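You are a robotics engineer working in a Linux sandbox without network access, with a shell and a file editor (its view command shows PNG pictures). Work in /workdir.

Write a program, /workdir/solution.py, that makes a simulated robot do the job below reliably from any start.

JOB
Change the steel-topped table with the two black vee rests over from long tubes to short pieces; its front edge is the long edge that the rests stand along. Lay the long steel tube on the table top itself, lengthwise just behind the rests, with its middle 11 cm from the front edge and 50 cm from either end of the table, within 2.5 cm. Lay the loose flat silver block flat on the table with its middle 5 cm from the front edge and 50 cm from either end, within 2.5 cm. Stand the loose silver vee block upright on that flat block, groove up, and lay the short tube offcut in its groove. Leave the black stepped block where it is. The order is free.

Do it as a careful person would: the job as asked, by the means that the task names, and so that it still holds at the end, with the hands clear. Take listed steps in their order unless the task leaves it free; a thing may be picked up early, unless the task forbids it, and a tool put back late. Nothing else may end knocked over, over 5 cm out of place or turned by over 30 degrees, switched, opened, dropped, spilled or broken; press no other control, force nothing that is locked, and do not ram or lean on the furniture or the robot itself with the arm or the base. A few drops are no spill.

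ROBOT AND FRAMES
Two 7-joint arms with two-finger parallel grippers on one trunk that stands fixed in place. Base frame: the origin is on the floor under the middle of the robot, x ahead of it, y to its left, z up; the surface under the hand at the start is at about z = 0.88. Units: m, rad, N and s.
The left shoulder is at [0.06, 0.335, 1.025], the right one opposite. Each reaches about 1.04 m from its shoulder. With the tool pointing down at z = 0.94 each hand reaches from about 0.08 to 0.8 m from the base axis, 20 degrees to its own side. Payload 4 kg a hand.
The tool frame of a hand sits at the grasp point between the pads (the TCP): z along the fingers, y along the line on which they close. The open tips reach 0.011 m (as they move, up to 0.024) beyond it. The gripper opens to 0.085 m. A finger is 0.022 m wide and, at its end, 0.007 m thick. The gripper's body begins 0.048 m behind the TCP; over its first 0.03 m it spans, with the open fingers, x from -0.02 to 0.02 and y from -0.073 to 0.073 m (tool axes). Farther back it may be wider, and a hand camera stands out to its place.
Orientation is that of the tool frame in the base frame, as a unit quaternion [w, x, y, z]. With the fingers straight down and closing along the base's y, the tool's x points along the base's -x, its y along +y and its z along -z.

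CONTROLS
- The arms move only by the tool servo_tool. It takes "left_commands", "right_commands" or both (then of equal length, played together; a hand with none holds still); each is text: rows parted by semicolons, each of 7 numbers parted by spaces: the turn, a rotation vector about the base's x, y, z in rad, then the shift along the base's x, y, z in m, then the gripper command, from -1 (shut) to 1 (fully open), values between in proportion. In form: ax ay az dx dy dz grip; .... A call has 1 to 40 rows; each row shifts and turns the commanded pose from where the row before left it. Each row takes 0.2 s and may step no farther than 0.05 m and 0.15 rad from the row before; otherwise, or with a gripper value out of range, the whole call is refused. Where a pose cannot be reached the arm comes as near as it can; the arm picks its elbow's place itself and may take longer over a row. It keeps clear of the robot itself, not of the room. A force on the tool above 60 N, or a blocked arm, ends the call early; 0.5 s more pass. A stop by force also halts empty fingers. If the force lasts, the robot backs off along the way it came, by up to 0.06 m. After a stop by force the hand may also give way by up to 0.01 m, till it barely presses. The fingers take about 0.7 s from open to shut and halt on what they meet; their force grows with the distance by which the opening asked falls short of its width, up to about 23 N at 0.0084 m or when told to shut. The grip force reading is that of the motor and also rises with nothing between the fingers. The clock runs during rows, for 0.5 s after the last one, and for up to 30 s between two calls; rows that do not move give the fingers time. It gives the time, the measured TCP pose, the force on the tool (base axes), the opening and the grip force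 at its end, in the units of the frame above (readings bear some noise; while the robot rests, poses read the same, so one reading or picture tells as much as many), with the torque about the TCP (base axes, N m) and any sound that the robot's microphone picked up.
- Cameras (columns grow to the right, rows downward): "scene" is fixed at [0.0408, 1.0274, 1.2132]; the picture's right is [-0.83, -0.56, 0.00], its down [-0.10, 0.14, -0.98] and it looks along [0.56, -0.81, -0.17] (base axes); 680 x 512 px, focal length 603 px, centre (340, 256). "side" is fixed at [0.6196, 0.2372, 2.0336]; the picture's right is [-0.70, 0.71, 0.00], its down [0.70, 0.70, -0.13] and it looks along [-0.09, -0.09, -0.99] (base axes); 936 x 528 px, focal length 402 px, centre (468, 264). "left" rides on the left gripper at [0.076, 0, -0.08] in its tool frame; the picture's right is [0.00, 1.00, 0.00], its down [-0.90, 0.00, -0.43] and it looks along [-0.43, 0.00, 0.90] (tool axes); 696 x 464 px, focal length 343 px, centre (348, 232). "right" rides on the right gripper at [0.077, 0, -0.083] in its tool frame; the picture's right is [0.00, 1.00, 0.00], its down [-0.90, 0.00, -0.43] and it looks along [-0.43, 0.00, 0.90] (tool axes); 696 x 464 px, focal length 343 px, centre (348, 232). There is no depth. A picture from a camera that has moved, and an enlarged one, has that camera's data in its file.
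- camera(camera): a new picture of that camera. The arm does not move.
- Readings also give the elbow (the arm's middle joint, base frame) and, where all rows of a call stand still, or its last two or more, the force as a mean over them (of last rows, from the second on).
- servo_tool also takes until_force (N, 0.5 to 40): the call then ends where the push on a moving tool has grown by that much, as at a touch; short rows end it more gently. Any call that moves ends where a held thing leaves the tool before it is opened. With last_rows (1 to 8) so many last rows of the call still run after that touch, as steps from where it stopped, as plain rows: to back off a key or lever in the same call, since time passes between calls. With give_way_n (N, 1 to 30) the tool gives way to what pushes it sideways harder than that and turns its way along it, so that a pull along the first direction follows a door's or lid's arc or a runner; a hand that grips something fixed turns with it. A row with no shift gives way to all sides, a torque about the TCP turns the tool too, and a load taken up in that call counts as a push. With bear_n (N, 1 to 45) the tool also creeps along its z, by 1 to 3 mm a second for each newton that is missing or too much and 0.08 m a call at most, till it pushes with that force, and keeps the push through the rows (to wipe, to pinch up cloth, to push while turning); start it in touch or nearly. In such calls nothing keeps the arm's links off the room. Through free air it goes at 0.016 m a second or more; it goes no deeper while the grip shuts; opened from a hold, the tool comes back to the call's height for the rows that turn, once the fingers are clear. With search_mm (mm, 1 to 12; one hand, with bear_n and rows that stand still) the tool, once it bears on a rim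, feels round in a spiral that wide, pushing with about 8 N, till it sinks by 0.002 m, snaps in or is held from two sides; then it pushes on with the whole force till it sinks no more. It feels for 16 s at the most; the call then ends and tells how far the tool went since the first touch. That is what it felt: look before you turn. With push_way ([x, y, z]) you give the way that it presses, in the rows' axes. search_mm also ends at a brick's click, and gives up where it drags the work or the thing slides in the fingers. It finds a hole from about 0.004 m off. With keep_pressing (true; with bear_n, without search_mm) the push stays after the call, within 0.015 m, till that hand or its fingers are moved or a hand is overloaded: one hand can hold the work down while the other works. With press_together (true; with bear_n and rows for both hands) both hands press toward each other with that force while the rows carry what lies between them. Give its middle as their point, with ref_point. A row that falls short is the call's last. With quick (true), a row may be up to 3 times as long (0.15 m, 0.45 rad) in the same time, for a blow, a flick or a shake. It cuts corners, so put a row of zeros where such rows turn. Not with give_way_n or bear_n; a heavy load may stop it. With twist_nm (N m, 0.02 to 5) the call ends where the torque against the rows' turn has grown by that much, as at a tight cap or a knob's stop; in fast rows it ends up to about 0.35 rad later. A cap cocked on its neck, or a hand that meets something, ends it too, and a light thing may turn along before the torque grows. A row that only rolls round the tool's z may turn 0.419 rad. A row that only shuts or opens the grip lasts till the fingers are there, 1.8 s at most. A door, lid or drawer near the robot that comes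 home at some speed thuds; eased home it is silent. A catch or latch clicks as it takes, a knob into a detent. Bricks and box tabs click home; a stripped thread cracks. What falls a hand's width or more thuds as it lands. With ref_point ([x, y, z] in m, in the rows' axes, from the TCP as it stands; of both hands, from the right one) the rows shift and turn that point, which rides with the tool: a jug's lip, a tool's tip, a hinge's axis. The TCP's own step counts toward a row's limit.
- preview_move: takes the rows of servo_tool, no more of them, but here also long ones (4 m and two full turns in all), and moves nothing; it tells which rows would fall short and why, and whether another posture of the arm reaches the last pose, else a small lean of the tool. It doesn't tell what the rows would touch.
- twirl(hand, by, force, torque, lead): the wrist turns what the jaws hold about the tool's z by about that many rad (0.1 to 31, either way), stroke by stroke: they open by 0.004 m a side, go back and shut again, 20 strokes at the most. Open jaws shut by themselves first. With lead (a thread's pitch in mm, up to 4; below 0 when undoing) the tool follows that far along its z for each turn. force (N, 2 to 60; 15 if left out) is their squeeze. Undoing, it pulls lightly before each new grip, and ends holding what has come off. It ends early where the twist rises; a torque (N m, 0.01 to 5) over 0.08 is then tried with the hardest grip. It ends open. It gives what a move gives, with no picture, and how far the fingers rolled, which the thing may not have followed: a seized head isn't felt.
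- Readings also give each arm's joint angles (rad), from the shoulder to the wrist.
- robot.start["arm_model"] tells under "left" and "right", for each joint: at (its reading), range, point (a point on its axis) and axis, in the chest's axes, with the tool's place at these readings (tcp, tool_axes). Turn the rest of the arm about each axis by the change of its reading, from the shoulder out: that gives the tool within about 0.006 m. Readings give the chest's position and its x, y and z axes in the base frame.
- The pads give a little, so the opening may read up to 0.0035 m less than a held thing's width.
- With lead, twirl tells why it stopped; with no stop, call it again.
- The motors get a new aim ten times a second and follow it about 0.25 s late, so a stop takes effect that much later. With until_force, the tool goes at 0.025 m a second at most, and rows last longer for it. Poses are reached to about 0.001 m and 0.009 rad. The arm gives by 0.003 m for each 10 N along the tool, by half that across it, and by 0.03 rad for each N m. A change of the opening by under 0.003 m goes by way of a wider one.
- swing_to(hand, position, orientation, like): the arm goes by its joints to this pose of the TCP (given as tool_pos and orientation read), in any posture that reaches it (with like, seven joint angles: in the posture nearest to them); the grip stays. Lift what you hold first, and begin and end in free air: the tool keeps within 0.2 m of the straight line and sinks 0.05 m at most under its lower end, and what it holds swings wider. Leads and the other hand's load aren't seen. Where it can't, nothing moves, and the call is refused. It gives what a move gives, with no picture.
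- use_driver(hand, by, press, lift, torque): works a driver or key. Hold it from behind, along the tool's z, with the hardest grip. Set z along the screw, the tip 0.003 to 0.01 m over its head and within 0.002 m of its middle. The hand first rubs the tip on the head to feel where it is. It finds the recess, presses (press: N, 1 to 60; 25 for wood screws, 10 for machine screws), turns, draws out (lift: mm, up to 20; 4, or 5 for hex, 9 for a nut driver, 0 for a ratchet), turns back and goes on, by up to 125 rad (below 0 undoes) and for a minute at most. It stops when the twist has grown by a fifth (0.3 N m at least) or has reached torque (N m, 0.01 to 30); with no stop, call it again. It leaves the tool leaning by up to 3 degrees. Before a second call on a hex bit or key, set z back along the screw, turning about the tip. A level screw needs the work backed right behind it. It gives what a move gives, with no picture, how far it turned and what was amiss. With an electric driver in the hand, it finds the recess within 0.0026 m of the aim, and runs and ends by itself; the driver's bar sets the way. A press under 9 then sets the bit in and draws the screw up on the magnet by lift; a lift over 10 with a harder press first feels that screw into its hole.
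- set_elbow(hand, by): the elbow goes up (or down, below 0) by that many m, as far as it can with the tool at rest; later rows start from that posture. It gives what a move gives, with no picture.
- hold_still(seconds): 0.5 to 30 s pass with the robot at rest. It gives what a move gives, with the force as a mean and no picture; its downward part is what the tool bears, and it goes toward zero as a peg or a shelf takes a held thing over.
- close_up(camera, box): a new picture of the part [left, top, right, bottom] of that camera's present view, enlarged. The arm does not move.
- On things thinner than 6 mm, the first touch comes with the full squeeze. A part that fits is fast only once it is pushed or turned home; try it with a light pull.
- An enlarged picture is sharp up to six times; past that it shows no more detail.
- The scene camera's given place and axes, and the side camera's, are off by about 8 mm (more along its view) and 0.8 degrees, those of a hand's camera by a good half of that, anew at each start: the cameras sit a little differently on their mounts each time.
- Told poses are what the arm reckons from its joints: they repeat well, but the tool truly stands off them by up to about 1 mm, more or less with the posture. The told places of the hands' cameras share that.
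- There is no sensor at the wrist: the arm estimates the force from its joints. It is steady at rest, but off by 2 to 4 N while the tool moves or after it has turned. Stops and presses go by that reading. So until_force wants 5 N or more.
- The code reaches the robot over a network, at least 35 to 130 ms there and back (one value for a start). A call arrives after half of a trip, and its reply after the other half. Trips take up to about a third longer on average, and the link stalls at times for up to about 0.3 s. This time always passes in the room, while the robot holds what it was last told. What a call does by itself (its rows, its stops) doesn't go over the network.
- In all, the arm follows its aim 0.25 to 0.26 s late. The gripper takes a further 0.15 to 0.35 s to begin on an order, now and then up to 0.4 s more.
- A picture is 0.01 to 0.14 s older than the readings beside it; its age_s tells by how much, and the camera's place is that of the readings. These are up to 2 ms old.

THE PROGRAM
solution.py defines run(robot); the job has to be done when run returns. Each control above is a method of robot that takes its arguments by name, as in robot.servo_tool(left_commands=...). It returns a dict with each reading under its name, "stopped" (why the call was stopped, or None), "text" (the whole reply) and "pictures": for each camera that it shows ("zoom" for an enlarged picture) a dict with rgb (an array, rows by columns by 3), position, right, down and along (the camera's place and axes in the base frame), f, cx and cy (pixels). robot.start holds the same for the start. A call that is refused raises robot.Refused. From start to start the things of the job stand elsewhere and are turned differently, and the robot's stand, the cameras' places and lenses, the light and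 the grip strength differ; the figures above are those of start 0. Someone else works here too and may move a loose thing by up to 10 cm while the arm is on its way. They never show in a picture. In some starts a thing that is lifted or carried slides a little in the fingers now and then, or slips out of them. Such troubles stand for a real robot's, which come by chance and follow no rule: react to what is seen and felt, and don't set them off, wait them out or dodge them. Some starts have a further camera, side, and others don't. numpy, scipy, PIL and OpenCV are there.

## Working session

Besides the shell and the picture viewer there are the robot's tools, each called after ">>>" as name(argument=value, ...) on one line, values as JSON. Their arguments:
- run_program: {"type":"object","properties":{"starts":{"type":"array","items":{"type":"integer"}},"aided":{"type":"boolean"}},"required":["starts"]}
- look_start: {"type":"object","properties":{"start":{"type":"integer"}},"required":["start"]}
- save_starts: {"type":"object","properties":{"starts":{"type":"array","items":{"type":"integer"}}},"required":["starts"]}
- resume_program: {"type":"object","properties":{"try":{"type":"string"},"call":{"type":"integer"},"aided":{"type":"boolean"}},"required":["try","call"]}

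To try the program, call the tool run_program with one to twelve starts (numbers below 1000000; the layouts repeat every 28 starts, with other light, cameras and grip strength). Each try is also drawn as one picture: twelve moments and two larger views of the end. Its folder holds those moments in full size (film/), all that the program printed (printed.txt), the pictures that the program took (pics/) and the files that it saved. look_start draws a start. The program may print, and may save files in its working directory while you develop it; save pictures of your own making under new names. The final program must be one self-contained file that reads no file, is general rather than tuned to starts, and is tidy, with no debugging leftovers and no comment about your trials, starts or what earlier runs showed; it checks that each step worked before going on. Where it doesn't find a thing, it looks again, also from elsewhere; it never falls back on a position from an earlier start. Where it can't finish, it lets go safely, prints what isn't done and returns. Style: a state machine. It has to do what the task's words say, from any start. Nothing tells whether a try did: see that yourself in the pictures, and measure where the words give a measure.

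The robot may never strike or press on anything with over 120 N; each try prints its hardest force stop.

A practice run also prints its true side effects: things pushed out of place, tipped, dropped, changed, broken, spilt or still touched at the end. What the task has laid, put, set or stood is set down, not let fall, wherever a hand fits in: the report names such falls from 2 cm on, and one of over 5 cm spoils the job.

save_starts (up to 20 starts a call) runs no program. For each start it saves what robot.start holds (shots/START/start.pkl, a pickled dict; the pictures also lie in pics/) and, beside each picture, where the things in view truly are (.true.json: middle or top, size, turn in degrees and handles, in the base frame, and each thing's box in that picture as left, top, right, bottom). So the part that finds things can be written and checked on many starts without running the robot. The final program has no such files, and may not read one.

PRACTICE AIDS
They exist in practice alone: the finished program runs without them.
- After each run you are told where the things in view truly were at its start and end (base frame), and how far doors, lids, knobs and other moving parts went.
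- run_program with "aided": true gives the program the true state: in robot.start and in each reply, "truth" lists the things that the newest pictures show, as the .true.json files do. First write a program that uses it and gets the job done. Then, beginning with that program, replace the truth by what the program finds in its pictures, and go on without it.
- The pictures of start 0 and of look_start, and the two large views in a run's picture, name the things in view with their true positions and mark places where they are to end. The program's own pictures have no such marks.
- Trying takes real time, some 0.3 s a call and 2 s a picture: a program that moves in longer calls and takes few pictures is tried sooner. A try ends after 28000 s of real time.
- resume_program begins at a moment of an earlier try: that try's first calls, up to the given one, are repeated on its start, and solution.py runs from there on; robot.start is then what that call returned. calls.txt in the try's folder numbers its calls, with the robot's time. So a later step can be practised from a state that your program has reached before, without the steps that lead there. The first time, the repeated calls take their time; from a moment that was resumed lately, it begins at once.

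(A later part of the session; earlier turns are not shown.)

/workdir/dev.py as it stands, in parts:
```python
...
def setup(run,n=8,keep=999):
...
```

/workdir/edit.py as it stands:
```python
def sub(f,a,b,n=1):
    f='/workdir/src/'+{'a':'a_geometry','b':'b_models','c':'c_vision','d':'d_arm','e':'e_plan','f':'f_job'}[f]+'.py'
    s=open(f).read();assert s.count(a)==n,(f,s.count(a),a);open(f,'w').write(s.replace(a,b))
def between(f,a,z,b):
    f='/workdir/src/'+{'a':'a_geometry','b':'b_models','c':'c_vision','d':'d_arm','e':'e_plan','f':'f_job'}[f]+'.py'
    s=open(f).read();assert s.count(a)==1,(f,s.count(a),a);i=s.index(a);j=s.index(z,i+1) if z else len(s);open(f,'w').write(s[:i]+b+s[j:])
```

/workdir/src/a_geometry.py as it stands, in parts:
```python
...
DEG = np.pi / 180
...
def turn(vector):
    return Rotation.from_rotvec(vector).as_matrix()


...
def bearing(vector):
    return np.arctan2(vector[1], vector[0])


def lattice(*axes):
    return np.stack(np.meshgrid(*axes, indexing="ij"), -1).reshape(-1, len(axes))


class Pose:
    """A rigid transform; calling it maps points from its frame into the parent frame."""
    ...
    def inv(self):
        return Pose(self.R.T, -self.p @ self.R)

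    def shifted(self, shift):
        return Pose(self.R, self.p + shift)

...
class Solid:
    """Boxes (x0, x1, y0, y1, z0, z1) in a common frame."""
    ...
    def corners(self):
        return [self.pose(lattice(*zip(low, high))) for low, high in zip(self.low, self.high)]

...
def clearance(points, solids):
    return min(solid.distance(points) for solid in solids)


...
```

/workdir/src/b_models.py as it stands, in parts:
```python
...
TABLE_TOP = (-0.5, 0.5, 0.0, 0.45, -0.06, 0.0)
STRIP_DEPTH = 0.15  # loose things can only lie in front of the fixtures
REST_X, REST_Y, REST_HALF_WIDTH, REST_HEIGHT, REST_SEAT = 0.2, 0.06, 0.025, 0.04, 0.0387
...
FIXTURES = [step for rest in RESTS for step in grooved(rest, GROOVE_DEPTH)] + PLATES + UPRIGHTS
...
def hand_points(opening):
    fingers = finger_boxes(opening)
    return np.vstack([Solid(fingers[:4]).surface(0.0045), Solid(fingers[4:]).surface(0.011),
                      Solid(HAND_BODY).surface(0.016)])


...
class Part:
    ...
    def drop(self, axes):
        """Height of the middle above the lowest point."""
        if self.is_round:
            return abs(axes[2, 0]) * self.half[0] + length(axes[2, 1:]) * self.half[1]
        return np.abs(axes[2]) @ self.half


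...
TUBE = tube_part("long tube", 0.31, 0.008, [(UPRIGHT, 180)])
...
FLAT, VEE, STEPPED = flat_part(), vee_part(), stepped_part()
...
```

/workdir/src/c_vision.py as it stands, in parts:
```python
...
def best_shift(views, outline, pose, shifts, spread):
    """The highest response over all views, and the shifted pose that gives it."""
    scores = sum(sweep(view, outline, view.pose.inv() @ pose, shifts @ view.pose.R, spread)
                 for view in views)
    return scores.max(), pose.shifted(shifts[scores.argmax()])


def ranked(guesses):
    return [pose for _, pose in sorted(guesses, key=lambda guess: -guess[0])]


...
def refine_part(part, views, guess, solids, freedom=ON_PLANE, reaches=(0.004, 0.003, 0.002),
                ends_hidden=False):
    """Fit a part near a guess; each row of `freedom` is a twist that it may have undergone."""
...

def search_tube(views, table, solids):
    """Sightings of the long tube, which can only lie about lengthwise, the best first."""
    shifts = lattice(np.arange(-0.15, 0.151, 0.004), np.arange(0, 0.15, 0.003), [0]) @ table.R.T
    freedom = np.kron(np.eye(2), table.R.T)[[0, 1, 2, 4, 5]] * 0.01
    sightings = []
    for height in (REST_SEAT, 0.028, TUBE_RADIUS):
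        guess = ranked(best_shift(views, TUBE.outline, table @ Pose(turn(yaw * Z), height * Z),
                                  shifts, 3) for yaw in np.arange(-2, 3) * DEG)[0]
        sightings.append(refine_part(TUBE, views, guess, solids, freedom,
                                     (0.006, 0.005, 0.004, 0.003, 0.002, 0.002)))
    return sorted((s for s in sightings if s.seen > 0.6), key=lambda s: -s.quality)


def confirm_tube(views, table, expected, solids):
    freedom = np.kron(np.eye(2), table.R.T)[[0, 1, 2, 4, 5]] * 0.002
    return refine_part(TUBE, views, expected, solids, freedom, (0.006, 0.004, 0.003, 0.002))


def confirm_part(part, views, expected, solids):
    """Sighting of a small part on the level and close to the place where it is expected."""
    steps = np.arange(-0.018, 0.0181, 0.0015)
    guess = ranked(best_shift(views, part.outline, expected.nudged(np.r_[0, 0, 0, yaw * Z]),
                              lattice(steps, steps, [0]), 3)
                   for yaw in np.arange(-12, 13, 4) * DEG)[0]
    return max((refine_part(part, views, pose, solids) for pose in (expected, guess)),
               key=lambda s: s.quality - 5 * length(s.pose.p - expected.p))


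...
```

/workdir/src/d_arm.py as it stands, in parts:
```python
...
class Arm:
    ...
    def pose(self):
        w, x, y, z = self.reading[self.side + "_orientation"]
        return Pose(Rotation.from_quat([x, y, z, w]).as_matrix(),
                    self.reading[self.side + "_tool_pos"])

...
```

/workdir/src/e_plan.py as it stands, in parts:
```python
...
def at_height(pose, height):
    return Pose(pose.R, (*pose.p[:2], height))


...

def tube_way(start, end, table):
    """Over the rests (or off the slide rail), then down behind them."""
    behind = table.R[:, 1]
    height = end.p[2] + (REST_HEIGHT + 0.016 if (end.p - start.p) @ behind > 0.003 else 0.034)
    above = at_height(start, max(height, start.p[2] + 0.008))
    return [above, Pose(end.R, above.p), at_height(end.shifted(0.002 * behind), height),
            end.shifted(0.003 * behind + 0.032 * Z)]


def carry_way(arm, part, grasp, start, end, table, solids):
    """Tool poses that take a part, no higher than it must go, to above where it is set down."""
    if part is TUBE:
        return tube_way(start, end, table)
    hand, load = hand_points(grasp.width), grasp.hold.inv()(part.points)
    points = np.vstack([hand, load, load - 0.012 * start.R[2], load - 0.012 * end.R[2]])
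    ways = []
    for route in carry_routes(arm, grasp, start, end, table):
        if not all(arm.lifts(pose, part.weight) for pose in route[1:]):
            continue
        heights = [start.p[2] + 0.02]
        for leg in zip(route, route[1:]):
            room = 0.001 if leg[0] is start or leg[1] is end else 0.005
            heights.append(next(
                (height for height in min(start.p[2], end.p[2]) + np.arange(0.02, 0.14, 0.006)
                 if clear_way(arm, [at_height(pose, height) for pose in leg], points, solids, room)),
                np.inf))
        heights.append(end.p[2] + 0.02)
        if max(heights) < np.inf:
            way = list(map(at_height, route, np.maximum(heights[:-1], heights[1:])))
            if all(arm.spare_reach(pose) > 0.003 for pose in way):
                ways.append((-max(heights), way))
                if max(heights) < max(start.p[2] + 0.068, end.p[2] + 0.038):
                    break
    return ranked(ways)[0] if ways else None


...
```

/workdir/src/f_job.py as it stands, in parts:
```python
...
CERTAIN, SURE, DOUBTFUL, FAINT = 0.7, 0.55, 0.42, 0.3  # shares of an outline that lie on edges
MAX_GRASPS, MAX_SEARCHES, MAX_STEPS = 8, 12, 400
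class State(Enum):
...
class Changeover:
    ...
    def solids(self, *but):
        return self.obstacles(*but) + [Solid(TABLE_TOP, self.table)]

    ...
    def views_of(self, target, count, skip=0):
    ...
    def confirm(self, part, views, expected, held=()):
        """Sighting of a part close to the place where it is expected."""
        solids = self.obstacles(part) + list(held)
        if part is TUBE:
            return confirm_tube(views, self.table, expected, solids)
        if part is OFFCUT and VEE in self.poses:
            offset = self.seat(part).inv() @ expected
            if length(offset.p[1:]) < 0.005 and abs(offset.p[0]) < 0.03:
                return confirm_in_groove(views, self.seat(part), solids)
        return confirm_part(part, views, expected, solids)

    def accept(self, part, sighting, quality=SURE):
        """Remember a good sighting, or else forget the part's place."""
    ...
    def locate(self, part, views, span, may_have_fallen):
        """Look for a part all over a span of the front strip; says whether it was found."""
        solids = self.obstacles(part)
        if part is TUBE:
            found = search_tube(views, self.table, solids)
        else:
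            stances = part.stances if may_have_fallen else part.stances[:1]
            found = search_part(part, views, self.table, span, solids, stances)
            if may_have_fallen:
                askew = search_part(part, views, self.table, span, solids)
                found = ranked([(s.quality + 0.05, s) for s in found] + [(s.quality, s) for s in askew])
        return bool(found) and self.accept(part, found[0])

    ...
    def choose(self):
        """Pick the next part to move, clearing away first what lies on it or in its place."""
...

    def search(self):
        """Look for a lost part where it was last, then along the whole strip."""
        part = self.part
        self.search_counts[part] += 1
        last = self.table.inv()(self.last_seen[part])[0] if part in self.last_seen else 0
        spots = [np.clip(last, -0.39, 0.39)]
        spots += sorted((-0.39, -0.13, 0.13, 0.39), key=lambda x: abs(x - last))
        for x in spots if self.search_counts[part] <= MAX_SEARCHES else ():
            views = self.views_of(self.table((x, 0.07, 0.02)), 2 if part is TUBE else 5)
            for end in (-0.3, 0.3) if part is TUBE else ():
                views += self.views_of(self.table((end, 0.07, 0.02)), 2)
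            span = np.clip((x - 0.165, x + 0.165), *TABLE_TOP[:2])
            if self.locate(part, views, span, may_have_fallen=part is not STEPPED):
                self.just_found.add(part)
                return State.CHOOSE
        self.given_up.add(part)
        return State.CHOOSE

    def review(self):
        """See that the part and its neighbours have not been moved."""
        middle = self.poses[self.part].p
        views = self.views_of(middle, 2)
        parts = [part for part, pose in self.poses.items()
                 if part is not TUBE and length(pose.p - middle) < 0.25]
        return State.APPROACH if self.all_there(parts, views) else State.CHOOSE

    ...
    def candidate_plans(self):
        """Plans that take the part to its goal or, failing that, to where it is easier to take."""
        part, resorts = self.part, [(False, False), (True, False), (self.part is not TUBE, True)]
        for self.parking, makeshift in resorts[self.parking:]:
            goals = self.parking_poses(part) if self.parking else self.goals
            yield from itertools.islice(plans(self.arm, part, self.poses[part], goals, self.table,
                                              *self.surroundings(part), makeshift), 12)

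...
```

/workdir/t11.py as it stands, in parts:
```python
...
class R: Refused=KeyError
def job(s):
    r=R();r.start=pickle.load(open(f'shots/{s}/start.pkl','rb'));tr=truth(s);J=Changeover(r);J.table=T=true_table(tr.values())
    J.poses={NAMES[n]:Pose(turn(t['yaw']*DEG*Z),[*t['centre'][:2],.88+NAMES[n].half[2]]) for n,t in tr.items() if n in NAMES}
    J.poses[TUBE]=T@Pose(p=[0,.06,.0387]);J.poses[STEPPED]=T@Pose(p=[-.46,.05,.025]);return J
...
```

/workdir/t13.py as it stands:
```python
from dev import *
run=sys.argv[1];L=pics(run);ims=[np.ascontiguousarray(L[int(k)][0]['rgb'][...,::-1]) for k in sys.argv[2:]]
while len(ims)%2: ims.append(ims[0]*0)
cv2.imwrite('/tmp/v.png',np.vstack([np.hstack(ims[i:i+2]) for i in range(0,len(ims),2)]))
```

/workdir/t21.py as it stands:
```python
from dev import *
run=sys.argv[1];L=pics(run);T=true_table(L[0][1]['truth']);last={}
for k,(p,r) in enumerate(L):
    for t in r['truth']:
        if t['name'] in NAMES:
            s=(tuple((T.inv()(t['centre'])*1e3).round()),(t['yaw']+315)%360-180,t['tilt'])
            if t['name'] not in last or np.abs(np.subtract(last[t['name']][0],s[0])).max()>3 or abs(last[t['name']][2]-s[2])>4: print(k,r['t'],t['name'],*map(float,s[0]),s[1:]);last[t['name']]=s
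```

```bash
cd /workdir && export OMP_NUM_THREADS=1 && python t13.py 013_start26 14 21 15 22 && cp /tmp/v.png /tmp/v1.png && python t21.py 013_start31 && python t13.py 013_start31 9 10 11 13 && grep -v "  pic" runs/013_start31/log.txt | head -50 | cut -c1-200
```

```text
0 14.8 long tube 0.0 60.0 39.0 (0.0, 0)
0 14.8 setup block -370.0 60.0 12.0 (90.0, 0)
0 14.8 vee block 390.0 81.0 22.0 (0.0, 0)
0 14.8 tube offcut 465.0 69.0 12.0 (0.0, 0)
4 30.3 step block -459.0 50.0 25.0 (90.0, 0)
9 77.1 long tube 2.0 135.0 30.0 (4.0, 172)
/workdir/runs/013_start31
STATE ORIENT None
table 0.64
  #1 servo 2.9 [ 108.9 -125.6  228. ] F [0.0, 0.6, 0.4] w 0.0851 0.1 [-0.7  0.5 -1.6  1.5  0.5  1.6  2.3] 
  #2 swing 7.8 [ 108.9 -125.6  228. ] F [0.6, 1.3, -0.1] w 0.0851 0.0 [-0.7  0.5 -1.6  1.5  0.5  1.6  2.3] 
  #3 swing 14.8 [ 19.6  23.6 267. ] F [-4.0, -1.2, 1.0] w 0.0851 0.0 [ 0.4  0.4  0.3  1.  -0.1  1.5  0.1] 
STATE SURVEY None
  #6 servo 19.0 [373.8 -12.5 199.8] F [-2.6, 0.6, 3.3] w 0.0851 0.0 [ 1.   0.2 -0.   1.6  0.   1.2  0. ] 
  #9 servo 21.8 [478.2  40.6 209.7] F [-2.2, 1.4, 2.1] w 0.0851 0.1 [ 1.2  0.5 -0.1  1.   0.   1.6 -0.2] 
  #12 servo 24.9 [301.6  79.7 209.8] F [-2.5, 0.0, 0.2] w 0.0851 0.2 [ 0.8  0.5 -0.   1.   0.   1.6  0.2] 
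  #15 servo 30.3 [-305.7   -4.1  184.5] F [-4.3, -1.5, 2.5] w 0.0851 0.1 [-0.1  0.8  0.3  0.6 -0.3  1.4  0.1] 
  #18 servo 33.1 [-338.1  -93.4  163.4] F [-3.9, -0.8, 2.0] w 0.0851 0.1 [-0.2  0.6  0.3  1.1 -0.3  0.9  0.4] 
  #21 servo 36.2 [-227.9   50.3  163. ] F [-3.6, -0.9, 2.8] w 0.0851 0.0 [ 0.2  0.6  0.4  1.2 -0.2  0.9 -0. ] 
  #24 servo 39.7 [-79.3  16.9 210.5] F [-2.3, 0.2, 2.5] w 0.0851 0.0 [ 0.2  0.7  0.2  0.7 -0.2  1.7  0.2] 
table [0.566  0.2126 0.8795] 0.78 pads 0.94 [ 0.0019  0.0014 -0.0023]
sighting long tube [ 0.2 60.  38.3] yaw -0.0 tilt 0 0.86 3.9 TRUE [ 0.5 59.8 39.5] 0.0 0
sighting flat block [-369.9   59.8   12.5] yaw 89.7 tilt 0 0.77 3.0 TRUE [-370.1   60.    12.5] 90.0 0
sighting vee block [390.1  80.   22.5] yaw 0.0 tilt 0 0.77 3.7 TRUE [390.1  80.1  22.5] 0.0 0
sighting stepped block [-458.7   49.9   25. ] yaw 0.1 tilt 0 0.73 2.8 TRUE [-459.2   50.1   25.5] 90.0 0
sighting tube offcut [464.2  69.1  12.5] yaw -179.4 tilt 0 0.75 3.0 TRUE [465.   68.7  12.5] 0.0 0
STATE CHOOSE None
STATE APPROACH long tube
plan long tube [ 0.  97.5 12.5] yaw 0.0 tilt 0 pick [ 0.2 60.  52.9] yaw 180.0 tilt 0 0.025 0.047 pull 0.0 
  #28 servo 52.6 [  0.2  59.5 122.5] F [-1.9, -1.2, 2.2] w 0.0851 0.0 [ 0.5  0.7  0.5  1.1 -0.3  1.5 -0.9] 
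sighting long tube [ 0.2 60.4 36.7] yaw 0.0 tilt 0 0.92 0.4 TRUE [ 0.5 59.8 39.5] 0.0 0
STATE GRIP long tube
  #30 servo 54.4 [  0.3  59.6 122.5] F [-2.3, -1.1, 1.4] w 0.0472 0.0 [ 0.5  0.7  0.5  1.1 -0.3  1.5 -0.9] 
  #31 servo 55.5 [  0.   60.6 123.1] F [-2.1, 0.8, 3.1] w 0.0472 0.0 [ 0.5  0.7  0.5  1.1 -0.3  1.5 -0.9] 
  #32 servo 60.3 [-0.5 60.4 53.2] F [-0.4, -1.8, 1.4] w 0.0472 0.0 [ 0.5  0.7  0.4  1.2 -0.3  1.3 -0.9] 
  #33 servo 62.2 [-0.4 60.1 53.3] F [-0.5, -1.1, 0.3] w 0.0248 20.8 [ 0.5  0.7  0.4  1.2 -0.3  1.3 -0.9] 
STATE LIFT long tube
  #34 servo 63.8 [-0.4 60.8 82.3] F [-0.8, -1.8, -10.7] w 0.0248 20.8 [ 0.5  0.7  0.4  1.1 -0.3  1.4 -0.9] 
lifted 0.0007
STATE CARRY long tube
! injected drop
  #36 servo 69.5 [  0.1 100.  107.3] F [-0.6, -1.2, -1.8] w 0.0 16.6 [ 0.5  0.8  0.5  0.9 -0.3  1.5 -0.9] 
STATE RELEASE long tube
  #37 servo 71.5 [  0.3 100.4 177.1] F [-1.1, -0.5, -1.9] w 0.0 16.9 [ 0.5  0.8  0.4  0.7 -0.3  1.7 -1. ] 
STATE CHECK long tube
  #38 servo 73.3 [  0.3 100.4 177. ] F [-0.8, -0.7, -1.5] w 0.0848 0.0 [ 0.5  0.8  0.4  0.7 -0.3  1.7 -1. ] 
STATE CHOOSE long tube
STATE SEARCH long tube
  #40 servo 77.1 [ 34.9   4.6 210.6] F [-0.1, -1.6, -1.6] w 0.0848 0.1 [ 0.5  0.3  0.2  1.3 -0.1  1.3  0.1] 
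  #43 servo 79.9 [-79.9  27.5 219.9] F [-2.5, -2.6, -2.3] w 0.0848 0.0 [ 0.2  0.7  0.3  0.6 -0.2  1.8  0.2] 
  #46 servo 83.1 [-248.9   24.5  208.6] F [-1.2, -0.9, -0.6] w 0.0848 0.1 [ 0.1  0.7  0.4  0.7 -0.3  1.4  0.1] 
  #49 servo 86.0 [-174.5   17.7  173. ] F [-1.1, 0.0, 0.4] w 0.0848 0.1 [ 0.3  0.4  0.4  1.6 -0.2  0.5  0.1] 
  #52 servo 90.8 [296.8  -4.6 210.1] F [-0.8, -1.4, -1.0] w 0.0848 0.1 [ 0.8  0.2 -0.   1.5 -0.   1.2  0. ] 
  #55 servo 93.6 [209.4  74.5 219.7] F [-1.4, -1.8, -2.3] w 0.0848 0.1 [ 0.7  0.5  0.1  1.  -0.1  1.6  0.2] 
sighting long tube [ -1.7 -10.2   5.2] yaw 0.2 tilt 1 0.55 3.8 TRUE [  1.9 134.7  30.5] 4.0 172
STATE CHOOSE long tube
```

View /tmp/v1.png

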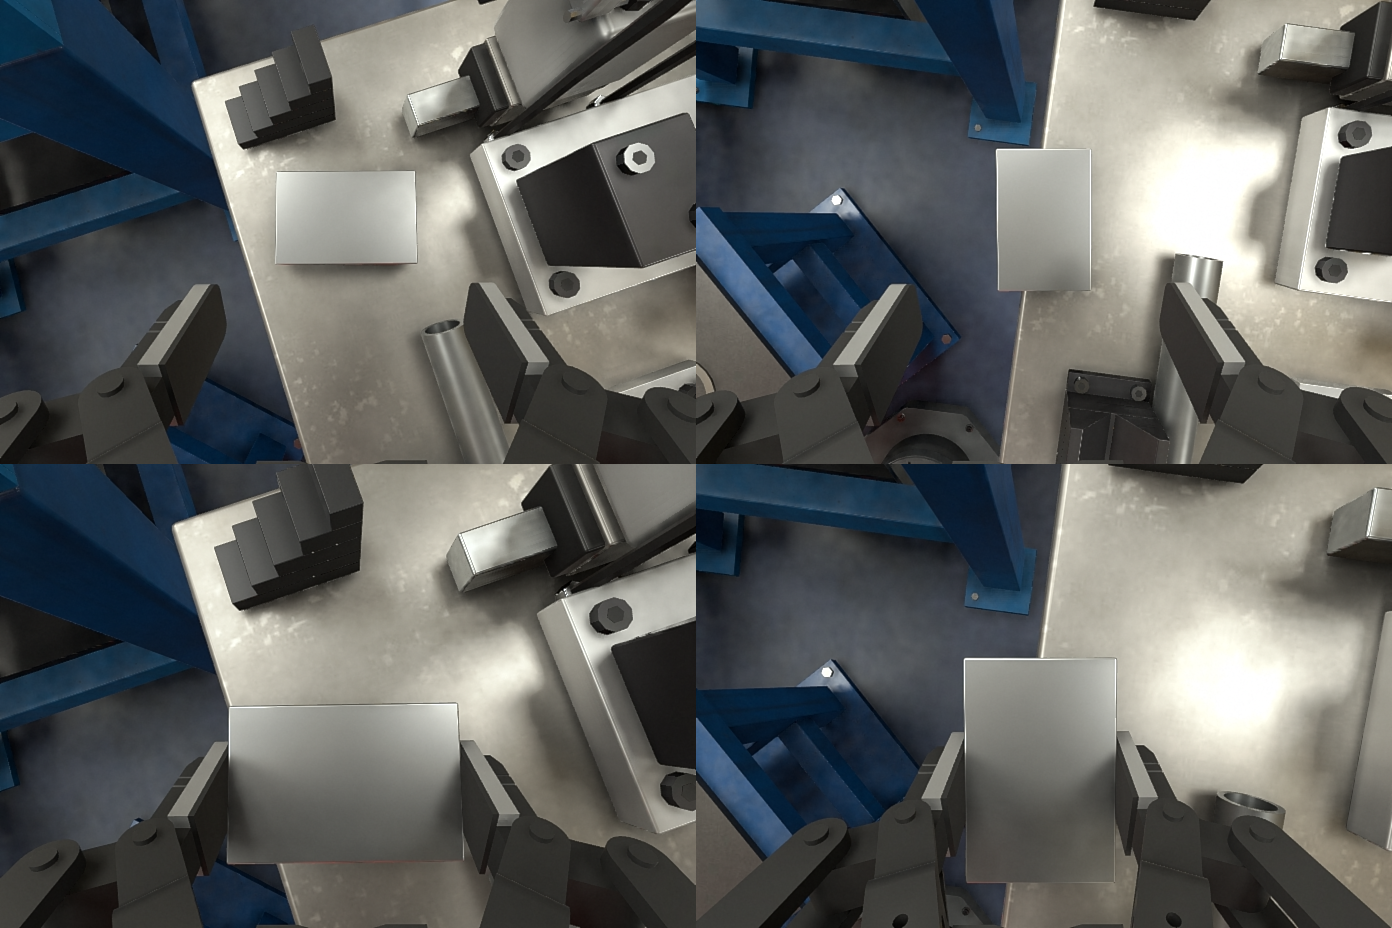

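View /tmp/v.png

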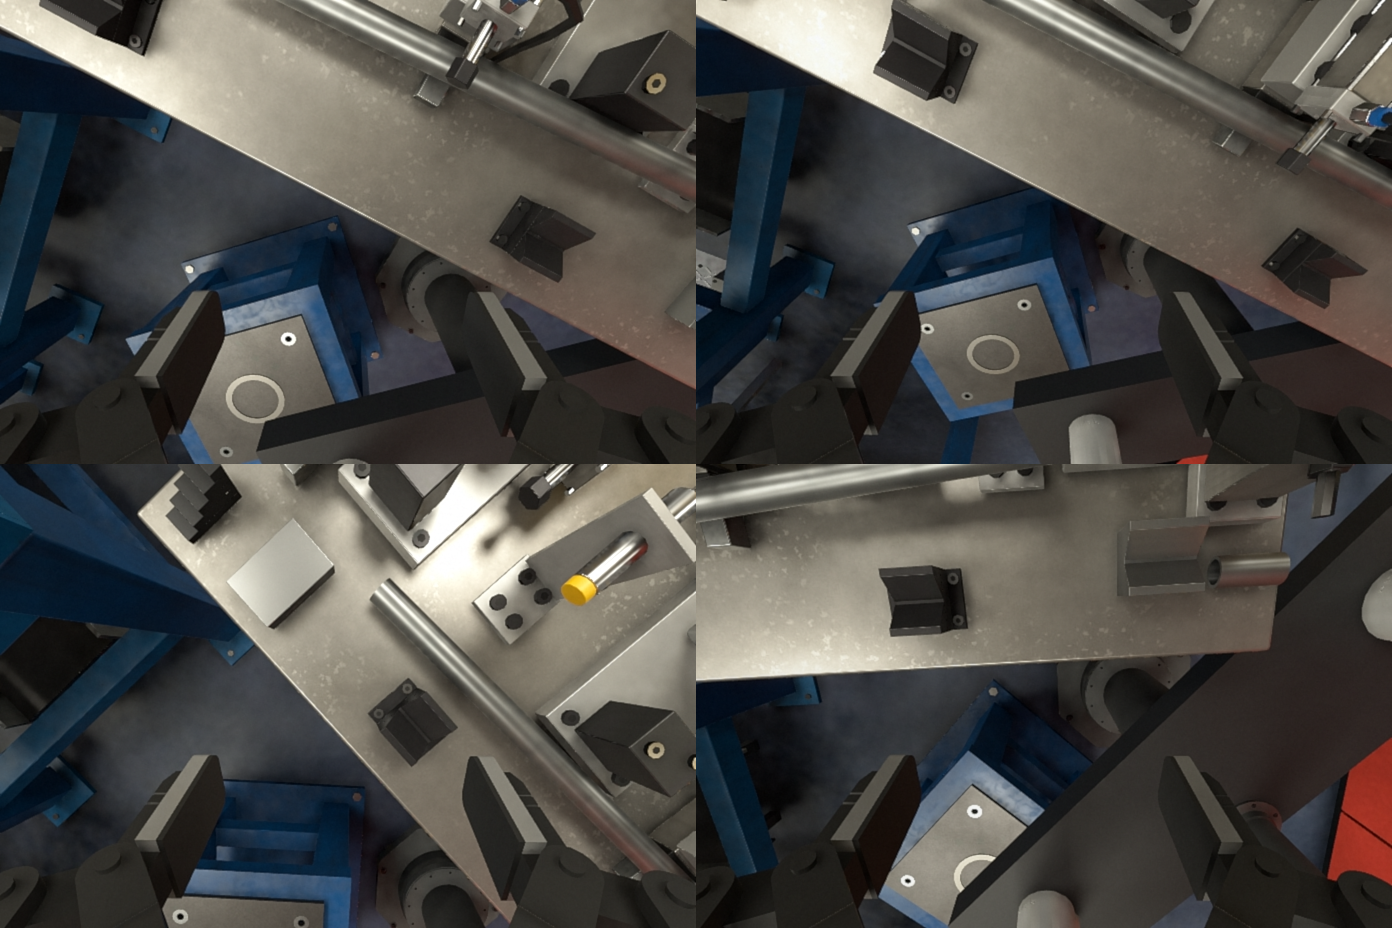

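```bash
cd /workdir && export OMP_NUM_THREADS=1 && grep -h -B30 "sighting long tube" runs/01[0-3]*/log.txt | awk '/^STATE/{s=$2} /sighting long tube/{for(i=1;i<=NF;i++) if($i=="tilt") print s,$(i+2),$(i+3)}' | sort | awk '{a[$1]=a[$1]" "$2} END{for(k in a) print k,a[k]}'
python - <<'E'
from edit import *
between('c','def search_tube(','def confirm_tube(','''def search_tube(views, table, solids, askew):
    """Sightings of the long tube, which can only lie about lengthwise, the best first."""
    yaws, pitches = (np.arange(-15, 15.1, 0.75), range(-5, 6)) if askew else (range(-2, 3), [0])
    across = lattice([0], np.arange(0.006, STRIP_DEPTH, 0.003), np.arange(0, 0.042, 0.0044))
    guesses, sightings = [], []
    for yaw, pitch in lattice(yaws, pitches) * DEG:
        axes = turn(yaw * Z) @ turn(pitch * Y)
        guesses.append(best_shift(views, TUBE.outline, table @ Pose(axes, TUBE.drop(axes) * Z),
                                  across @ table.R.T, 3))
    for guess in ranked(guesses)[:6]:
        freedom, reaches = tube_freedom(guess, 0.01), (0.006, 0.005, 0.004, 0.003, 0.002, 0.002)
        line = refine_part(TUBE, views, guess, solids, freedom[1:], reaches).pose
        along = np.outer(np.arange(-0.15, 0.151, 0.002), line.R[:, 0])
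        guess = best_shift(views, TUBE.outline, line, along, 3)[1]
        sightings.append(refine_part(TUBE, views, guess, solids, freedom, reaches[2:]))
    return ranked((s.quality, s) for s in sightings
                  if s.seen > 0.6 and (table.inv()(s.pose.p)[1:] > (0.003, 0.008)).all())


def tube_freedom(pose, size):
    """All twists but a roll about the own axis."""
    return np.kron(np.eye(2), pose.R.T)[[0, 1, 2, 4, 5]] * size


''')
between('c','def confirm_tube(','def confirm_part(','''def confirm_tube(views, expected, solids):
    return refine_part(TUBE, views, expected, solids, tube_freedom(expected, 0.002),
                       (0.006, 0.004, 0.003, 0.002))


''')
sub('f','confirm_tube(views, self.table, expected, solids)','confirm_tube(views, expected, solids)')
sub('f','search_tube(views, self.table, solids)','search_tube(views, self.table, solids, may_have_fallen)')
E
cat > t22.py <<'E'
from dev import *
def show(s,T):
    q=T.inv()@s.pose;return f'{(q.p*1e3).round(1)} yaw {bearing(q.R[:,0])/DEG:.1f} pitch {np.arcsin(q.R[2,0])/DEG:.1f} q{s.quality:.2f} seen {s.seen:.1f}'
for a in sys.argv[1:]:
    run,lo,hi,askew=a.split(':');V,T,TR=setup(run,keep=int(hi));t=time.time()
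    f=search_tube(V[int(lo):int(hi)],T,[Solid(FIXTURES,T)],int(askew))
    print(a,round(time.time()-t,1),'TRUE',(T.inv()(TR[int(hi)-1][TUBE].p)*1e3).round(1),*[show(s,T) for s in f[:2]])
E
python t22.py 013_start31:0:8:0 013_start31:9:15:1 013_start31:9:15:0 013_start24:9:15:1 013_start25:9:15:1 013_start26:0:8:0 013_start27:0:8:0 013_start28:0:8:1
```

```text
INSPECT  0.75 0.75 0.75 0.77 0.78 0.78 0.79 0.8 0.8 0.81 0.82 0.83 0.83 0.83 0.84 0.85
APPROACH  0.56 0.58 0.59 0.6 0.61 0.63 0.63 0.8 0.82 0.84 0.84 0.85 0.85 0.86 0.86 0.87 0.87 0.88 0.88 0.88 0.89 0.9 0.91 0.92 0.92 0.93 0.94
SEARCH  0.51 0.52 0.55 0.55 0.56 0.56 0.56 0.56 0.56 0.58 0.58 0.83 0.85
CHECK  0.51 0.54 0.54 0.55 0.55 0.56 0.56 0.71 0.72 0.73 0.73 0.75 0.76 0.76 0.77 0.77 0.77 0.79 0.79 0.8 0.8 0.8 0.82 0.83
SURVEY  0.79 0.82 0.82 0.82 0.84 0.84 0.84 0.84 0.85 0.85 0.86 0.86 0.87 0.87 0.87 0.88 0.88 0.88 0.9 0.9
013_start31:0:8:0 0.9 TRUE [ 0.5 59.8 39.5] [ 0.2 60.  38.3] yaw -0.0 pitch -0.0 q0.85 seen 3.9 [ 0.3 56.5 36.6] yaw 0.8 pitch 0.3 q0.52 seen 3.9
013_start31:9:15:1 2.1 TRUE [  1.9 134.7  30.5]
013_start31:9:15:0 0.7 TRUE [  1.9 134.7  30.5] [  3.9 119.6  11.5] yaw 2.3 pitch -0.8 q0.52 seen 2.8 [ 74.2 135.2   9.6] yaw -2.3 pitch -0.3 q0.37 seen 2.6
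013_start24:9:15:1 2.2 TRUE [-1.  60.7 38.8] [-1.4 60.5 37.6] yaw -0.0 pitch 0.2 q0.83 seen 3.0 [-1.4 60.5 37.6] yaw -0.0 pitch 0.2 q0.83 seen 3.0
013_start25:9:15:1 2.2 TRUE [ 1.4 97.9 12.3] [ 0.8 97.4 12.1] yaw -0.0 pitch -0.1 q0.85 seen 2.7 [ 0.8 97.4 12.1] yaw -0.0 pitch -0.1 q0.85 seen 2.7
013_start26:0:8:0 1.0 TRUE [ 0.1 60.1 39.4] [ 0.1 60.  38.6] yaw -0.0 pitch -0.1 q0.87 seen 3.8 [ 0.2 57.7 35.2] yaw 0.6 pitch 0.7 q0.56 seen 3.8
013_start27:0:8:0 1.0 TRUE [ 0.  59.9 39.5] [ 0.2 59.9 38.7] yaw -0.0 pitch -0.0 q0.88 seen 3.5 [ 0.1 59.9 38.7] yaw -0.0 pitch 0.0 q0.88 seen 3.5
013_start28:0:8:1 3.0 TRUE [ 0.5 60.5 40.6] [-0.1 60.1 38.9] yaw -0.0 pitch 0.0 q0.90 seen 3.8 [-0.1 60.1 38.9] yaw -0.0 pitch 0.0 q0.90 seen 3.8
```

```bash
cd /workdir && export OMP_NUM_THREADS=1 && python - <<'E'
from edit import *
between('c','def search_tube(','def tube_freedom(','''def search_tube(views, table, solids, askew):
    """Sightings of the long tube, which can only lie about lengthwise, the best first."""
    yaws, pitches = (np.arange(-15, 15.1, 0.75), range(-5, 6)) if askew else (range(-2, 3), [0])
    orientations = [turn(yaw * Z) @ turn(pitch * Y) for yaw, pitch in lattice(yaws, pitches) * DEG]
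    guesses, sightings = [], []
    for lane in np.array_split(np.arange(0.006, STRIP_DEPTH, 0.003), 4):
        across = lattice([0], lane, np.arange(0, 0.042, 0.0044)) @ table.R.T
        guesses += ranked(best_shift(views, TUBE.outline, table @ Pose(axes, TUBE.drop(axes) * Z),
                                     across, 3) for axes in orientations)[:3]
    for guess in guesses:
        freedom, reaches = tube_freedom(guess, 0.01), (0.006, 0.005, 0.004, 0.003, 0.002, 0.002)
        line = refine_part(TUBE, views, guess, solids, freedom[1:], reaches).pose
        along = np.outer(np.arange(-0.15, 0.151, 0.002), line.R[:, 0])
        guess = best_shift(views, TUBE.outline, line, along, 3)[1]
        sightings.append(refine_part(TUBE, views, guess, solids, freedom, reaches[2:]))
    return ranked((s.quality, s) for s in sightings
                  if s.seen > 0.6 and (table.inv()(s.pose.p)[1:] > (0.003, 0.008)).all())


''')
E
python t22.py 013_start31:0:8:0 013_start31:9:15:1 013_start31:19:25:1 013_start24:9:15:1 013_start25:9:15:1 013_start26:0:8:0 013_start27:0:8:0 013_start28:0:8:1; cat t11.py
```

```text
013_start31:0:8:0 2.0 TRUE [ 0.5 59.8 39.5] [ 0.2 60.  38.3] yaw -0.0 pitch -0.0 q0.85 seen 3.9 [ 0.3 56.5 36.4] yaw 0.8 pitch 0.3 q0.52 seen 3.9
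013_start31:9:15:1 4.1 TRUE [  1.9 134.7  30.5] [  1.7 137.9  12.1] yaw 4.2 pitch 0.1 q0.64 seen 2.2 [  6.1 119.6  11. ] yaw 2.4 pitch -1.0 q0.53 seen 2.8
013_start31:19:25:1 4.1 TRUE [  1.9 134.7  30.5] [  2.1 134.5  30.3] yaw 3.8 pitch 3.1 q0.77 seen 2.1 [  3.7 119.6  14. ] yaw 2.5 pitch 1.1 q0.52 seen 2.6
013_start24:9:15:1 4.3 TRUE [-1.  60.7 38.8] [-1.4 60.5 37.6] yaw -0.0 pitch 0.2 q0.83 seen 3.0 [-1.4 60.5 37.6] yaw -0.0 pitch 0.2 q0.83 seen 3.0
013_start25:9:15:1 3.9 TRUE [ 1.4 97.9 12.3] [ 0.8 97.4 12.1] yaw -0.0 pitch -0.1 q0.85 seen 2.7 [ 0.8 97.4 12.1] yaw -0.0 pitch -0.1 q0.85 seen 2.7
013_start26:0:8:0 2.0 TRUE [ 0.1 60.1 39.4] [ 0.1 60.  38.6] yaw -0.0 pitch -0.1 q0.87 seen 3.8 [ 0.2 57.7 35.2] yaw 0.6 pitch 0.7 q0.56 seen 3.8
013_start27:0:8:0 1.9 TRUE [ 0.  59.9 39.5] [ 0.2 59.9 38.7] yaw -0.0 pitch -0.0 q0.88 seen 3.5 [ 0.1 59.9 38.7] yaw -0.0 pitch 0.0 q0.88 seen 3.5
013_start28:0:8:1 5.2 TRUE [ 0.5 60.5 40.6] [-0.1 60.1 38.9] yaw -0.0 pitch 0.0 q0.90 seen 3.8 [-0.1 60.1 38.9] yaw -0.0 pitch 0.0 q0.90 seen 3.8
from dev import *
class R: Refused=KeyError
def job(s):
    r=R();r.start=pickle.load(open(f'shots/{s}/start.pkl','rb'));tr=truth(s);J=Changeover(r);J.table=T=true_table(tr.values())
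    J.poses={NAMES[n]:Pose(turn(t['yaw']*DEG*Z),[*t['centre'][:2],.88+NAMES[n].half[2]]) for n,t in tr.items() if n in NAMES}
    J.poses[TUBE]=T@Pose(p=[0,.06,.0387]);J.poses[STEPPED]=T@Pose(p=[-.46,.05,.025]);return J
if __name__=='__main__':
  for s in map(int,sys.argv[1:]):
    J=job(s);arm=J.arm;T=J.table;o=f'{s}'
    for _ in range(7):
        t=time.time()
        if J.choose() is State.INSPECT: break
        p=next(J.candidate_plans(),None)
        if p is None: o+=' NONE';break
        g=p.grasp;a=p.start@g.hold;b=p.goal@g.hold
        vp=list(itertools.islice(viewpoints(arm,p.start.p,J.solids()),2))[-1]
        if not next(free_ways(arm,vp,hover(a),J.solids()),None): o+=' NOWAY'
        J.poses[p.part]=p.goal
        if not next(free_ways(arm,hover(b),vp,J.solids()),None): o+=' NOBACK'
        if p.part is TUBE: o+=f' x{T.inv()(p.goal.p)[0]*1e3:.0f} c{g.cost:.1f}';continue
        o+=f' |{"PARK"*J.parking} w{g.width*1e3:.0f}/{g.opening*1e3:.0f} l{np.arcsin(a.R[2,0])/DEG:.0f} p{length(p.pull)*1e3:.0f} c{g.cost:.1f} b{min(arm.wrist_bend(a),arm.wrist_bend(b)):.1f} up{(max(x.p[2] for x in p.way)-a.p[2])*1e3:.0f} {time.time()-t:.0f}s'
        if p.part is OFFCUT: o+=f' lift {release_lift(b,g,*J.surroundings(OFFCUT))*1e3:.0f}'
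    print(o,flush=True)
```

```bash
cd /workdir && export OMP_NUM_THREADS=1 && for n in "in hand flat" "in hand vee" "in hand tube" "below flat" "below vee"; do echo $n $(grep -h "^$n" runs/01[2-3]*/log.txt | awk '{for(i=1;i<=NF;i++) if($i=="tilt") print $(i+2) (($1=="below")?"/"$(i+3):"")}' | sort -n); done
cat > t23.py <<'E'
from t11 import *
for s in (0,1):
  for p,yaw,pitch in (((2,135,30),4,-3.1),((0,125,32),0,0),((0,138,31),0,-3),((0,20,12.5),0,0),((0,100,30),8,-3),((0,70,35),-10,4),((60,60,38.7),0,0),((-90,60,38.7),0,0),((40,135,31),3,-3)):
    J=job(s);T=J.table;J.poses[TUBE]=T@Pose(turn(yaw*DEG*Z)@turn(pitch*DEG*Y),np.array(p)/1e3);J.choose();t=time.time()
    q=next(J.candidate_plans(),None)
    if q is None: print(s,p,yaw,'NONE',J.part.name);continue
    a=T.inv()@q.start@q.grasp.hold;b=T.inv()@q.goal@q.grasp.hold
    way=[q.start@q.grasp.hold]+q.way;pts=hand_points(q.grasp.width);load=q.grasp.hold.inv()(TUBE.points)
    ps=[x for u,v in zip(way,way[1:]) for x in J.arm.between(u,v,np.linspace(0,1,5))]
    print(s,p,yaw,J.part.name,a.R[:,2].round(2),b.R[:,2].round(2),(b.p*1e3).round(),round(q.grasp.cost,1),'hand',round(min(clearance(x(pts),J.solids(TUBE)) for x in ps),4),'load',round(min(clearance(x(load),J.solids(TUBE)) for x in ps[4:]),4),round(time.time()-t))
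E
python t23.py
```

```text
in hand flat 0.63 0.67 0.69 0.7 0.71 0.72 0.72 0.73 0.73 0.75 0.75 0.78 0.79 0.83 0.91 0.92 0.93 0.93 0.94 0.94 0.95 0.96 0.97 0.97 0.97 0.97 0.98 0.98 0.99 0.99
in hand vee 0.4 0.6 0.64 0.76 0.76 0.78 0.78 0.78 0.82 0.82 0.82 0.83 0.83 0.87 0.88 0.88 0.89 0.9 0.91 0.91 0.92 0.92 0.92 0.92 0.93 0.93 0.94 0.94 0.95
in hand tube 0.35 0.48 0.49 0.51 0.56 0.59 0.62 0.67 0.7 0.7 0.84 0.87 0.88 0.89 0.9 0.93 0.94 0.96 0.96 0.97 0.97 0.98 0.98 0.98 0.98 0.99 0.99 1.0
below flat 0.0/0.0 0.0/0.0 0.0/0.2 0.49/0.32 0.52/0.28 0.56/0.55 0.58/0.57 0.67/0.57 0.67/0.6 0.76/0.67 0.83/0.28 0.84/0.57 0.86/0.68 0.87/0.63 0.88/0.63 0.89/0.62 0.9/0.67
below vee 0.34/0.6 0.38/0.62 0.41/0.63 0.42/0.61 0.6/0.7 0.64/0.3 0.64/0.64 0.72/0.69 0.72/0.69 0.75/0.7 0.78/0.5 0.79/0.76 0.8/0.71 0.85/0.67 0.87/0.71 0.88/0.76
0 (2, 135, 30) 4 long tube [-0.05  0.5  -0.87] [-0.06  0.26 -0.96] [ 1. 92. 31.] 3.6 hand -0.0039 load -0.0068 0
0 (0, 125, 32) 0 long tube [-0.    0.26 -0.97] [-0.  0. -1.] [ 0. 98. 33.] 4.0 hand -0.002 load 0.0037 0
0 (0, 138, 31) 0 long tube [-0.02  0.5  -0.87] [-0.06  0.26 -0.96] [ 1. 93. 31.] 3.5 hand -0.0059 load -0.0051 0
0 (0, 20, 12.5) 0 long tube [ 0.  0. -1.] [ 0.  0. -1.] [ 0. 98. 27.] 1.3 hand 0.0035 load 0.0027 0
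0 (0, 100, 30) 8 long tube [-0.08  0.49 -0.87] [-0.06  0.26 -0.96] [ 1. 93. 31.] 3.4 hand 0.0079 load -0.0049 0
0 (0, 70, 35) -10 long tube [-0.  0. -1.] [ 0.07 -0.   -1.  ] [-1. 98. 27.] 1.3 hand 0.0039 load 0.0013 0
0 (60, 60, 38.7) 0 long tube [-0.    0.26 -0.97] [-0.  0. -1.] [ 0. 97. 33.] 2.3 hand 0.0011 load 0.0007 0
0 (-90, 60, 38.7) 0 long tube [ 0.  0. -1.] [ 0.  0. -1.] [ 0. 98. 27.] 1.3 hand 0.0035 load 0.0027 0
0 (40, 135, 31) 3 NONE long tube
1 (2, 135, 30) 4 long tube [-0.05  0.5  -0.87] [-0.06  0.26 -0.96] [ 1. 92. 31.] 3.6 hand -0.0039 load -0.0068 0
1 (0, 125, 32) 0 long tube [-0.    0.26 -0.97] [-0.  0. -1.] [ 0. 98. 33.] 4.0 hand -0.002 load 0.0037 0
1 (0, 138, 31) 0 long tube [-0.02  0.5  -0.87] [-0.06  0.26 -0.96] [ 1. 93. 31.] 3.5 hand -0.0059 load -0.0051 0
1 (0, 20, 12.5) 0 long tube [ 0.  0. -1.] [ 0.  0. -1.] [ 0. 98. 27.] 1.3 hand 0.0035 load 0.0027 0
1 (0, 100, 30) 8 long tube [-0.08  0.49 -0.87] [-0.06  0.26 -0.96] [ 1. 93. 31.] 3.4 hand 0.0079 load -0.0049 0
1 (0, 70, 35) -10 long tube [-0.  0. -1.] [ 0.07 -0.   -1.  ] [-1. 98. 27.] 1.3 hand 0.0039 load 0.0013 0
1 (60, 60, 38.7) 0 long tube [-0.    0.26 -0.97] [-0.  0. -1.] [ 0. 98. 33.] 2.3 hand 0.0011 load 0.0007 0
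1 (-90, 60, 38.7) 0 long tube [ 0.  0. -1.] [ 0.  0. -1.] [ 0. 98. 27.] 1.3 hand 0.0035 load 0.0027 0
1 (40, 135, 31) 3 NONE long tube
```

```bash
cd /workdir && export OMP_NUM_THREADS=1 && for n in "in hand flat" "in hand vee" "in hand tube" "below flat" "below vee"; do echo $n $(grep -h "^$n" runs/013*/log.txt | awk '{for(i=1;i<=NF;i++) if($i=="tilt") print $(i+2) (($1=="below")?"/"$(i+3):"")}' | sort -n); done
python - <<'E'
from edit import *
between('e','def tube_way(','def carry_way(','''def tube_way(start, end, table):
    """Over the rests, or forward off the slide rail, then down into the gap between the two."""
    behind = table.R[:, 1]
    over_rests = (end.p - start.p) @ behind > 0.003
    height = end.p[2] + (REST_HEIGHT + 0.016 if over_rests else 0.034)
    above = at_height(start, max(height, start.p[2] + 0.008))
    squared = [Pose(end.R, above.p)] if over_rests else []
    return [above, *squared, at_height(end.shifted(0.002 * behind), height),
            end.shifted(0.003 * behind + 0.032 * Z)]


''')
sub('f','''        return bool(found) and self.accept(part, found[0])''','''        return bool(found) and self.accept(part, found[0], SURE + 0.1 * (part is TUBE))''')
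between('f','    def search(self):','    def review(self):','''    def search(self):
        """Look for a lost part where it was last, then along the whole strip."""
        part = self.part
        self.search_counts[part] += 1
        last = self.table.inv()(self.last_seen[part])[0] if part in self.last_seen else 0
        spots = [np.clip(last, -0.39, 0.39)]
        spots += sorted((-0.39, -0.13, 0.13, 0.39), key=lambda x: abs(x - last))
        for x in spots if self.search_counts[part] <= MAX_SEARCHES else ():
            if part is TUBE:
                views = [view for along in (0, -0.28, 0.28)
                         for view in self.views_of(self.table((x / 4 + along, 0.11, 0.03)), 3)]
            else:
                views = self.views_of(self.table((x, 0.07, 0.02)), 5)
            span = np.clip((x - 0.165, x + 0.165), *TABLE_TOP[:2])
            if self.locate(part, views, span, may_have_fallen=part is not STEPPED):
                self.just_found.add(part)
                return State.CHOOSE
        self.given_up.add(part)
        return State.CHOOSE

''')
E
python t23.py | head -9; grep -h -B3 -A1 "left the tool" runs/0*/log.txt | cut -c1-150 | grep -v "^  pic" | head -70
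```

```text
in hand flat 0.72 0.78 0.83 0.91 0.92 0.93 0.93 0.94 0.94 0.95 0.96 0.97 0.97 0.97 0.97 0.98 0.98 0.99 0.99
in hand vee 0.78 0.82 0.82 0.87 0.88 0.88 0.89 0.9 0.91 0.91 0.92 0.92 0.92 0.92 0.93 0.93 0.94 0.94 0.95
in hand tube 0.84 0.87 0.88 0.89 0.9 0.93 0.94 0.96 0.96 0.97 0.97 0.98 0.98 0.98 0.98 0.99 0.99 1.0
below flat 0.83/0.28 0.84/0.57 0.86/0.68 0.87/0.63 0.88/0.63 0.89/0.62 0.9/0.67
below vee 0.72/0.69 0.78/0.5 0.8/0.71 0.85/0.67 0.87/0.71 0.88/0.76
0 (2, 135, 30) 4 long tube [-0.05  0.5  -0.87] [-0.06  0.26 -0.96] [ 1. 92. 31.] 3.6 hand 0.0062 load -0.0068 0
0 (0, 125, 32) 0 long tube [-0.    0.26 -0.97] [-0.  0. -1.] [ 0. 98. 33.] 4.0 hand 0.0023 load 0.0037 0
0 (0, 138, 31) 0 long tube [-0.02  0.5  -0.87] [-0.06  0.26 -0.96] [ 1. 93. 31.] 3.5 hand 0.0061 load -0.0051 0
0 (0, 20, 12.5) 0 long tube [ 0.  0. -1.] [ 0.  0. -1.] [ 0. 98. 27.] 1.3 hand 0.0035 load 0.0027 0
0 (0, 100, 30) 8 long tube [-0.08  0.49 -0.87] [-0.06  0.26 -0.96] [ 1. 93. 31.] 3.4 hand 0.0079 load -0.0048 0
0 (0, 70, 35) -10 long tube [-0.  0. -1.] [ 0.07 -0.   -1.  ] [-1. 98. 27.] 1.3 hand 0.0039 load 0.0013 0
0 (60, 60, 38.7) 0 long tube [-0.    0.26 -0.97] [-0.  0. -1.] [ 0. 97. 33.] 2.3 hand 0.0011 load 0.0007 0
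0 (-90, 60, 38.7) 0 long tube [ 0.  0. -1.] [ 0.  0. -1.] [ 0. 98. 27.] 1.3 hand 0.0035 load 0.0027 0
0 (40, 135, 31) 3 NONE long tube
  #52 servo 116.9 [-384.2   38.7   21.8] F [0.8, -0.5, 0.7] w 0.0851 0.0 [-0.1  1.1  0.3  0.7 -0.1  0.9 -0.2] 
  #53 servo 118.5 [-384.2   38.7   22.1] F [1.2, 0.4, 0.6] w 0.0752 33.5 [-0.1  1.1  0.3  0.7 -0.1  0.9 -0.2] 
STATE CARRY flat block
  #54 servo 122.0 [-190.9   54.5   78.4] F [1.4, -0.2, 1.3] w 0.0 27.5 [-0.3  0.6 -0.1  1.4 -0.2  0.6  0.6] stopped in row 15 (left hand): the held th
carry stopped in row 15 (left hand): the held thing left the tool; the commanded pose is now the measured one
STATE RELEASE flat block
--
  #88 servo 177.3 [438.4  36.2  52.5] F [0.2, -0.5, 0.3] w 0.05 24.8 [ 0.7  0.6 -0.6  1.6  0.3  1.   0.4] 
lifted -0.0023
STATE CARRY vee block
  #89 servo 181.4 [183.9  55.7 114.7] F [0.6, 5.4, 7.4] w 0.0028 8.1 [ 0.2  0.5 -0.5  1.5  0.1  1.1  0.4] stopped in row 17 (left hand): the held thin
STATE RELEASE vee block
--
  #88 servo 194.1 [355.7  93.6  49.5] F [1.7, -0.7, -9.6] w 0.05 42.5 [ 0.8  0.6  0.   1.4 -0.3  1.1 -1.6] 
lifted 0.0004
STATE CARRY vee block
  #89 servo 196.6 [305.8  55.1  97.5] F [0.5, -0.9, 0.2] w 0.0 27.1 [ 0.7  0.5  0.1  1.5 -0.3  1.2 -1.5] stopped in row 9 (left hand): the held thing 
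STATE RELEASE vee block
--
in hand vee block [450.4  55.7  38.1] yaw 118.8 tilt 0 0.92 [-0.0019 -0.0002  0.0036  0.     -0.0016 -0.    ] TRUE [450.4  55.9  42.3] -61.0 0
STATE CARRY vee block
  #158 servo 245.2 [389.9  34.2  98. ] F [2.3, 2.2, 0.9] w 0.0 24.1 [ 1.4  0.3  0.1  1.9  0.6  0.7 -1.3] stopped in row 9 (left hand): the held thing 
STATE RELEASE vee block
--
  #120 servo 206.3 [305.2  25.6  28.4] F [-1.8, -0.4, 0.3] w 0.0771 0.1 [ 0.5  0.4 -0.3  1.8  0.2  0.9 -1.8] 
  #121 servo 208.0 [305.6  24.9  28.7] F [0.2, -1.1, 0.0] w 0.055 22.8 [ 0.5  0.4 -0.3  1.8  0.2  0.9 -1.8] 
STATE LIFT vee block
  #122 servo 210.3 [305.4  25.   67.4] F [0.5, 1.9, 1.2] w 0.0 16.0 [ 0.5  0.4 -0.4  1.8  0.1  1.  -1.8] stopped in row 6 (left hand): the held thing 
lifted -0.0001
```

```bash
cd /workdir && export OMP_NUM_THREADS=1 && cat > t24.py <<'E'
from t11 import *
ims=[]
for s in range(28):
    J=job(s);T=J.table;im=np.full((190,1020,3),255,np.uint8)
    def P(p): q=T.inv()(p);return np.c_[510+q[...,0].ravel()*1e3,180-q[...,1].ravel()*1e3].astype(np.int32)
    cv2.rectangle(im,(10,180),(1010,0),(0,0,0),1)
    for c in Solid(FIXTURES,T).corners(): cv2.polylines(im,[cv2.convexHull(P(c))],True,(150,150,150))
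    for p,pose in J.poses.items():
        if p is not TUBE: cv2.polylines(im,[cv2.convexHull(P(pose(p.points)))],True,(0,0,0),2)
    for col in [(200,200,200),(255,0,0),(0,0,255),(0,160,0),(255,0,255),(0,200,200)]:
        if J.choose() is State.INSPECT: break
        p=next(J.candidate_plans(),None)
        if p is None: break
        w=np.array([p.start.p,p.start.p+p.pull]+[x(p.grasp.hold.inv().p) for x in p.way])
        cv2.polylines(im,[P(w)],False,col,2);cv2.polylines(im,[cv2.convexHull(P(p.goal(p.part.points)))],True,col,1);J.poses[p.part]=p.goal
    cv2.putText(im,str(s),(20,30),0,.8,(0,0,0),2);ims.append(im[30:])
cv2.imwrite('/tmp/v.png',np.hstack([np.vstack(ims[:14]),np.vstack(ims[14:])]))
E
time python t24.py
```

```text
real	1m26.523s
user	1m26.040s
sys	0m0.432s
```

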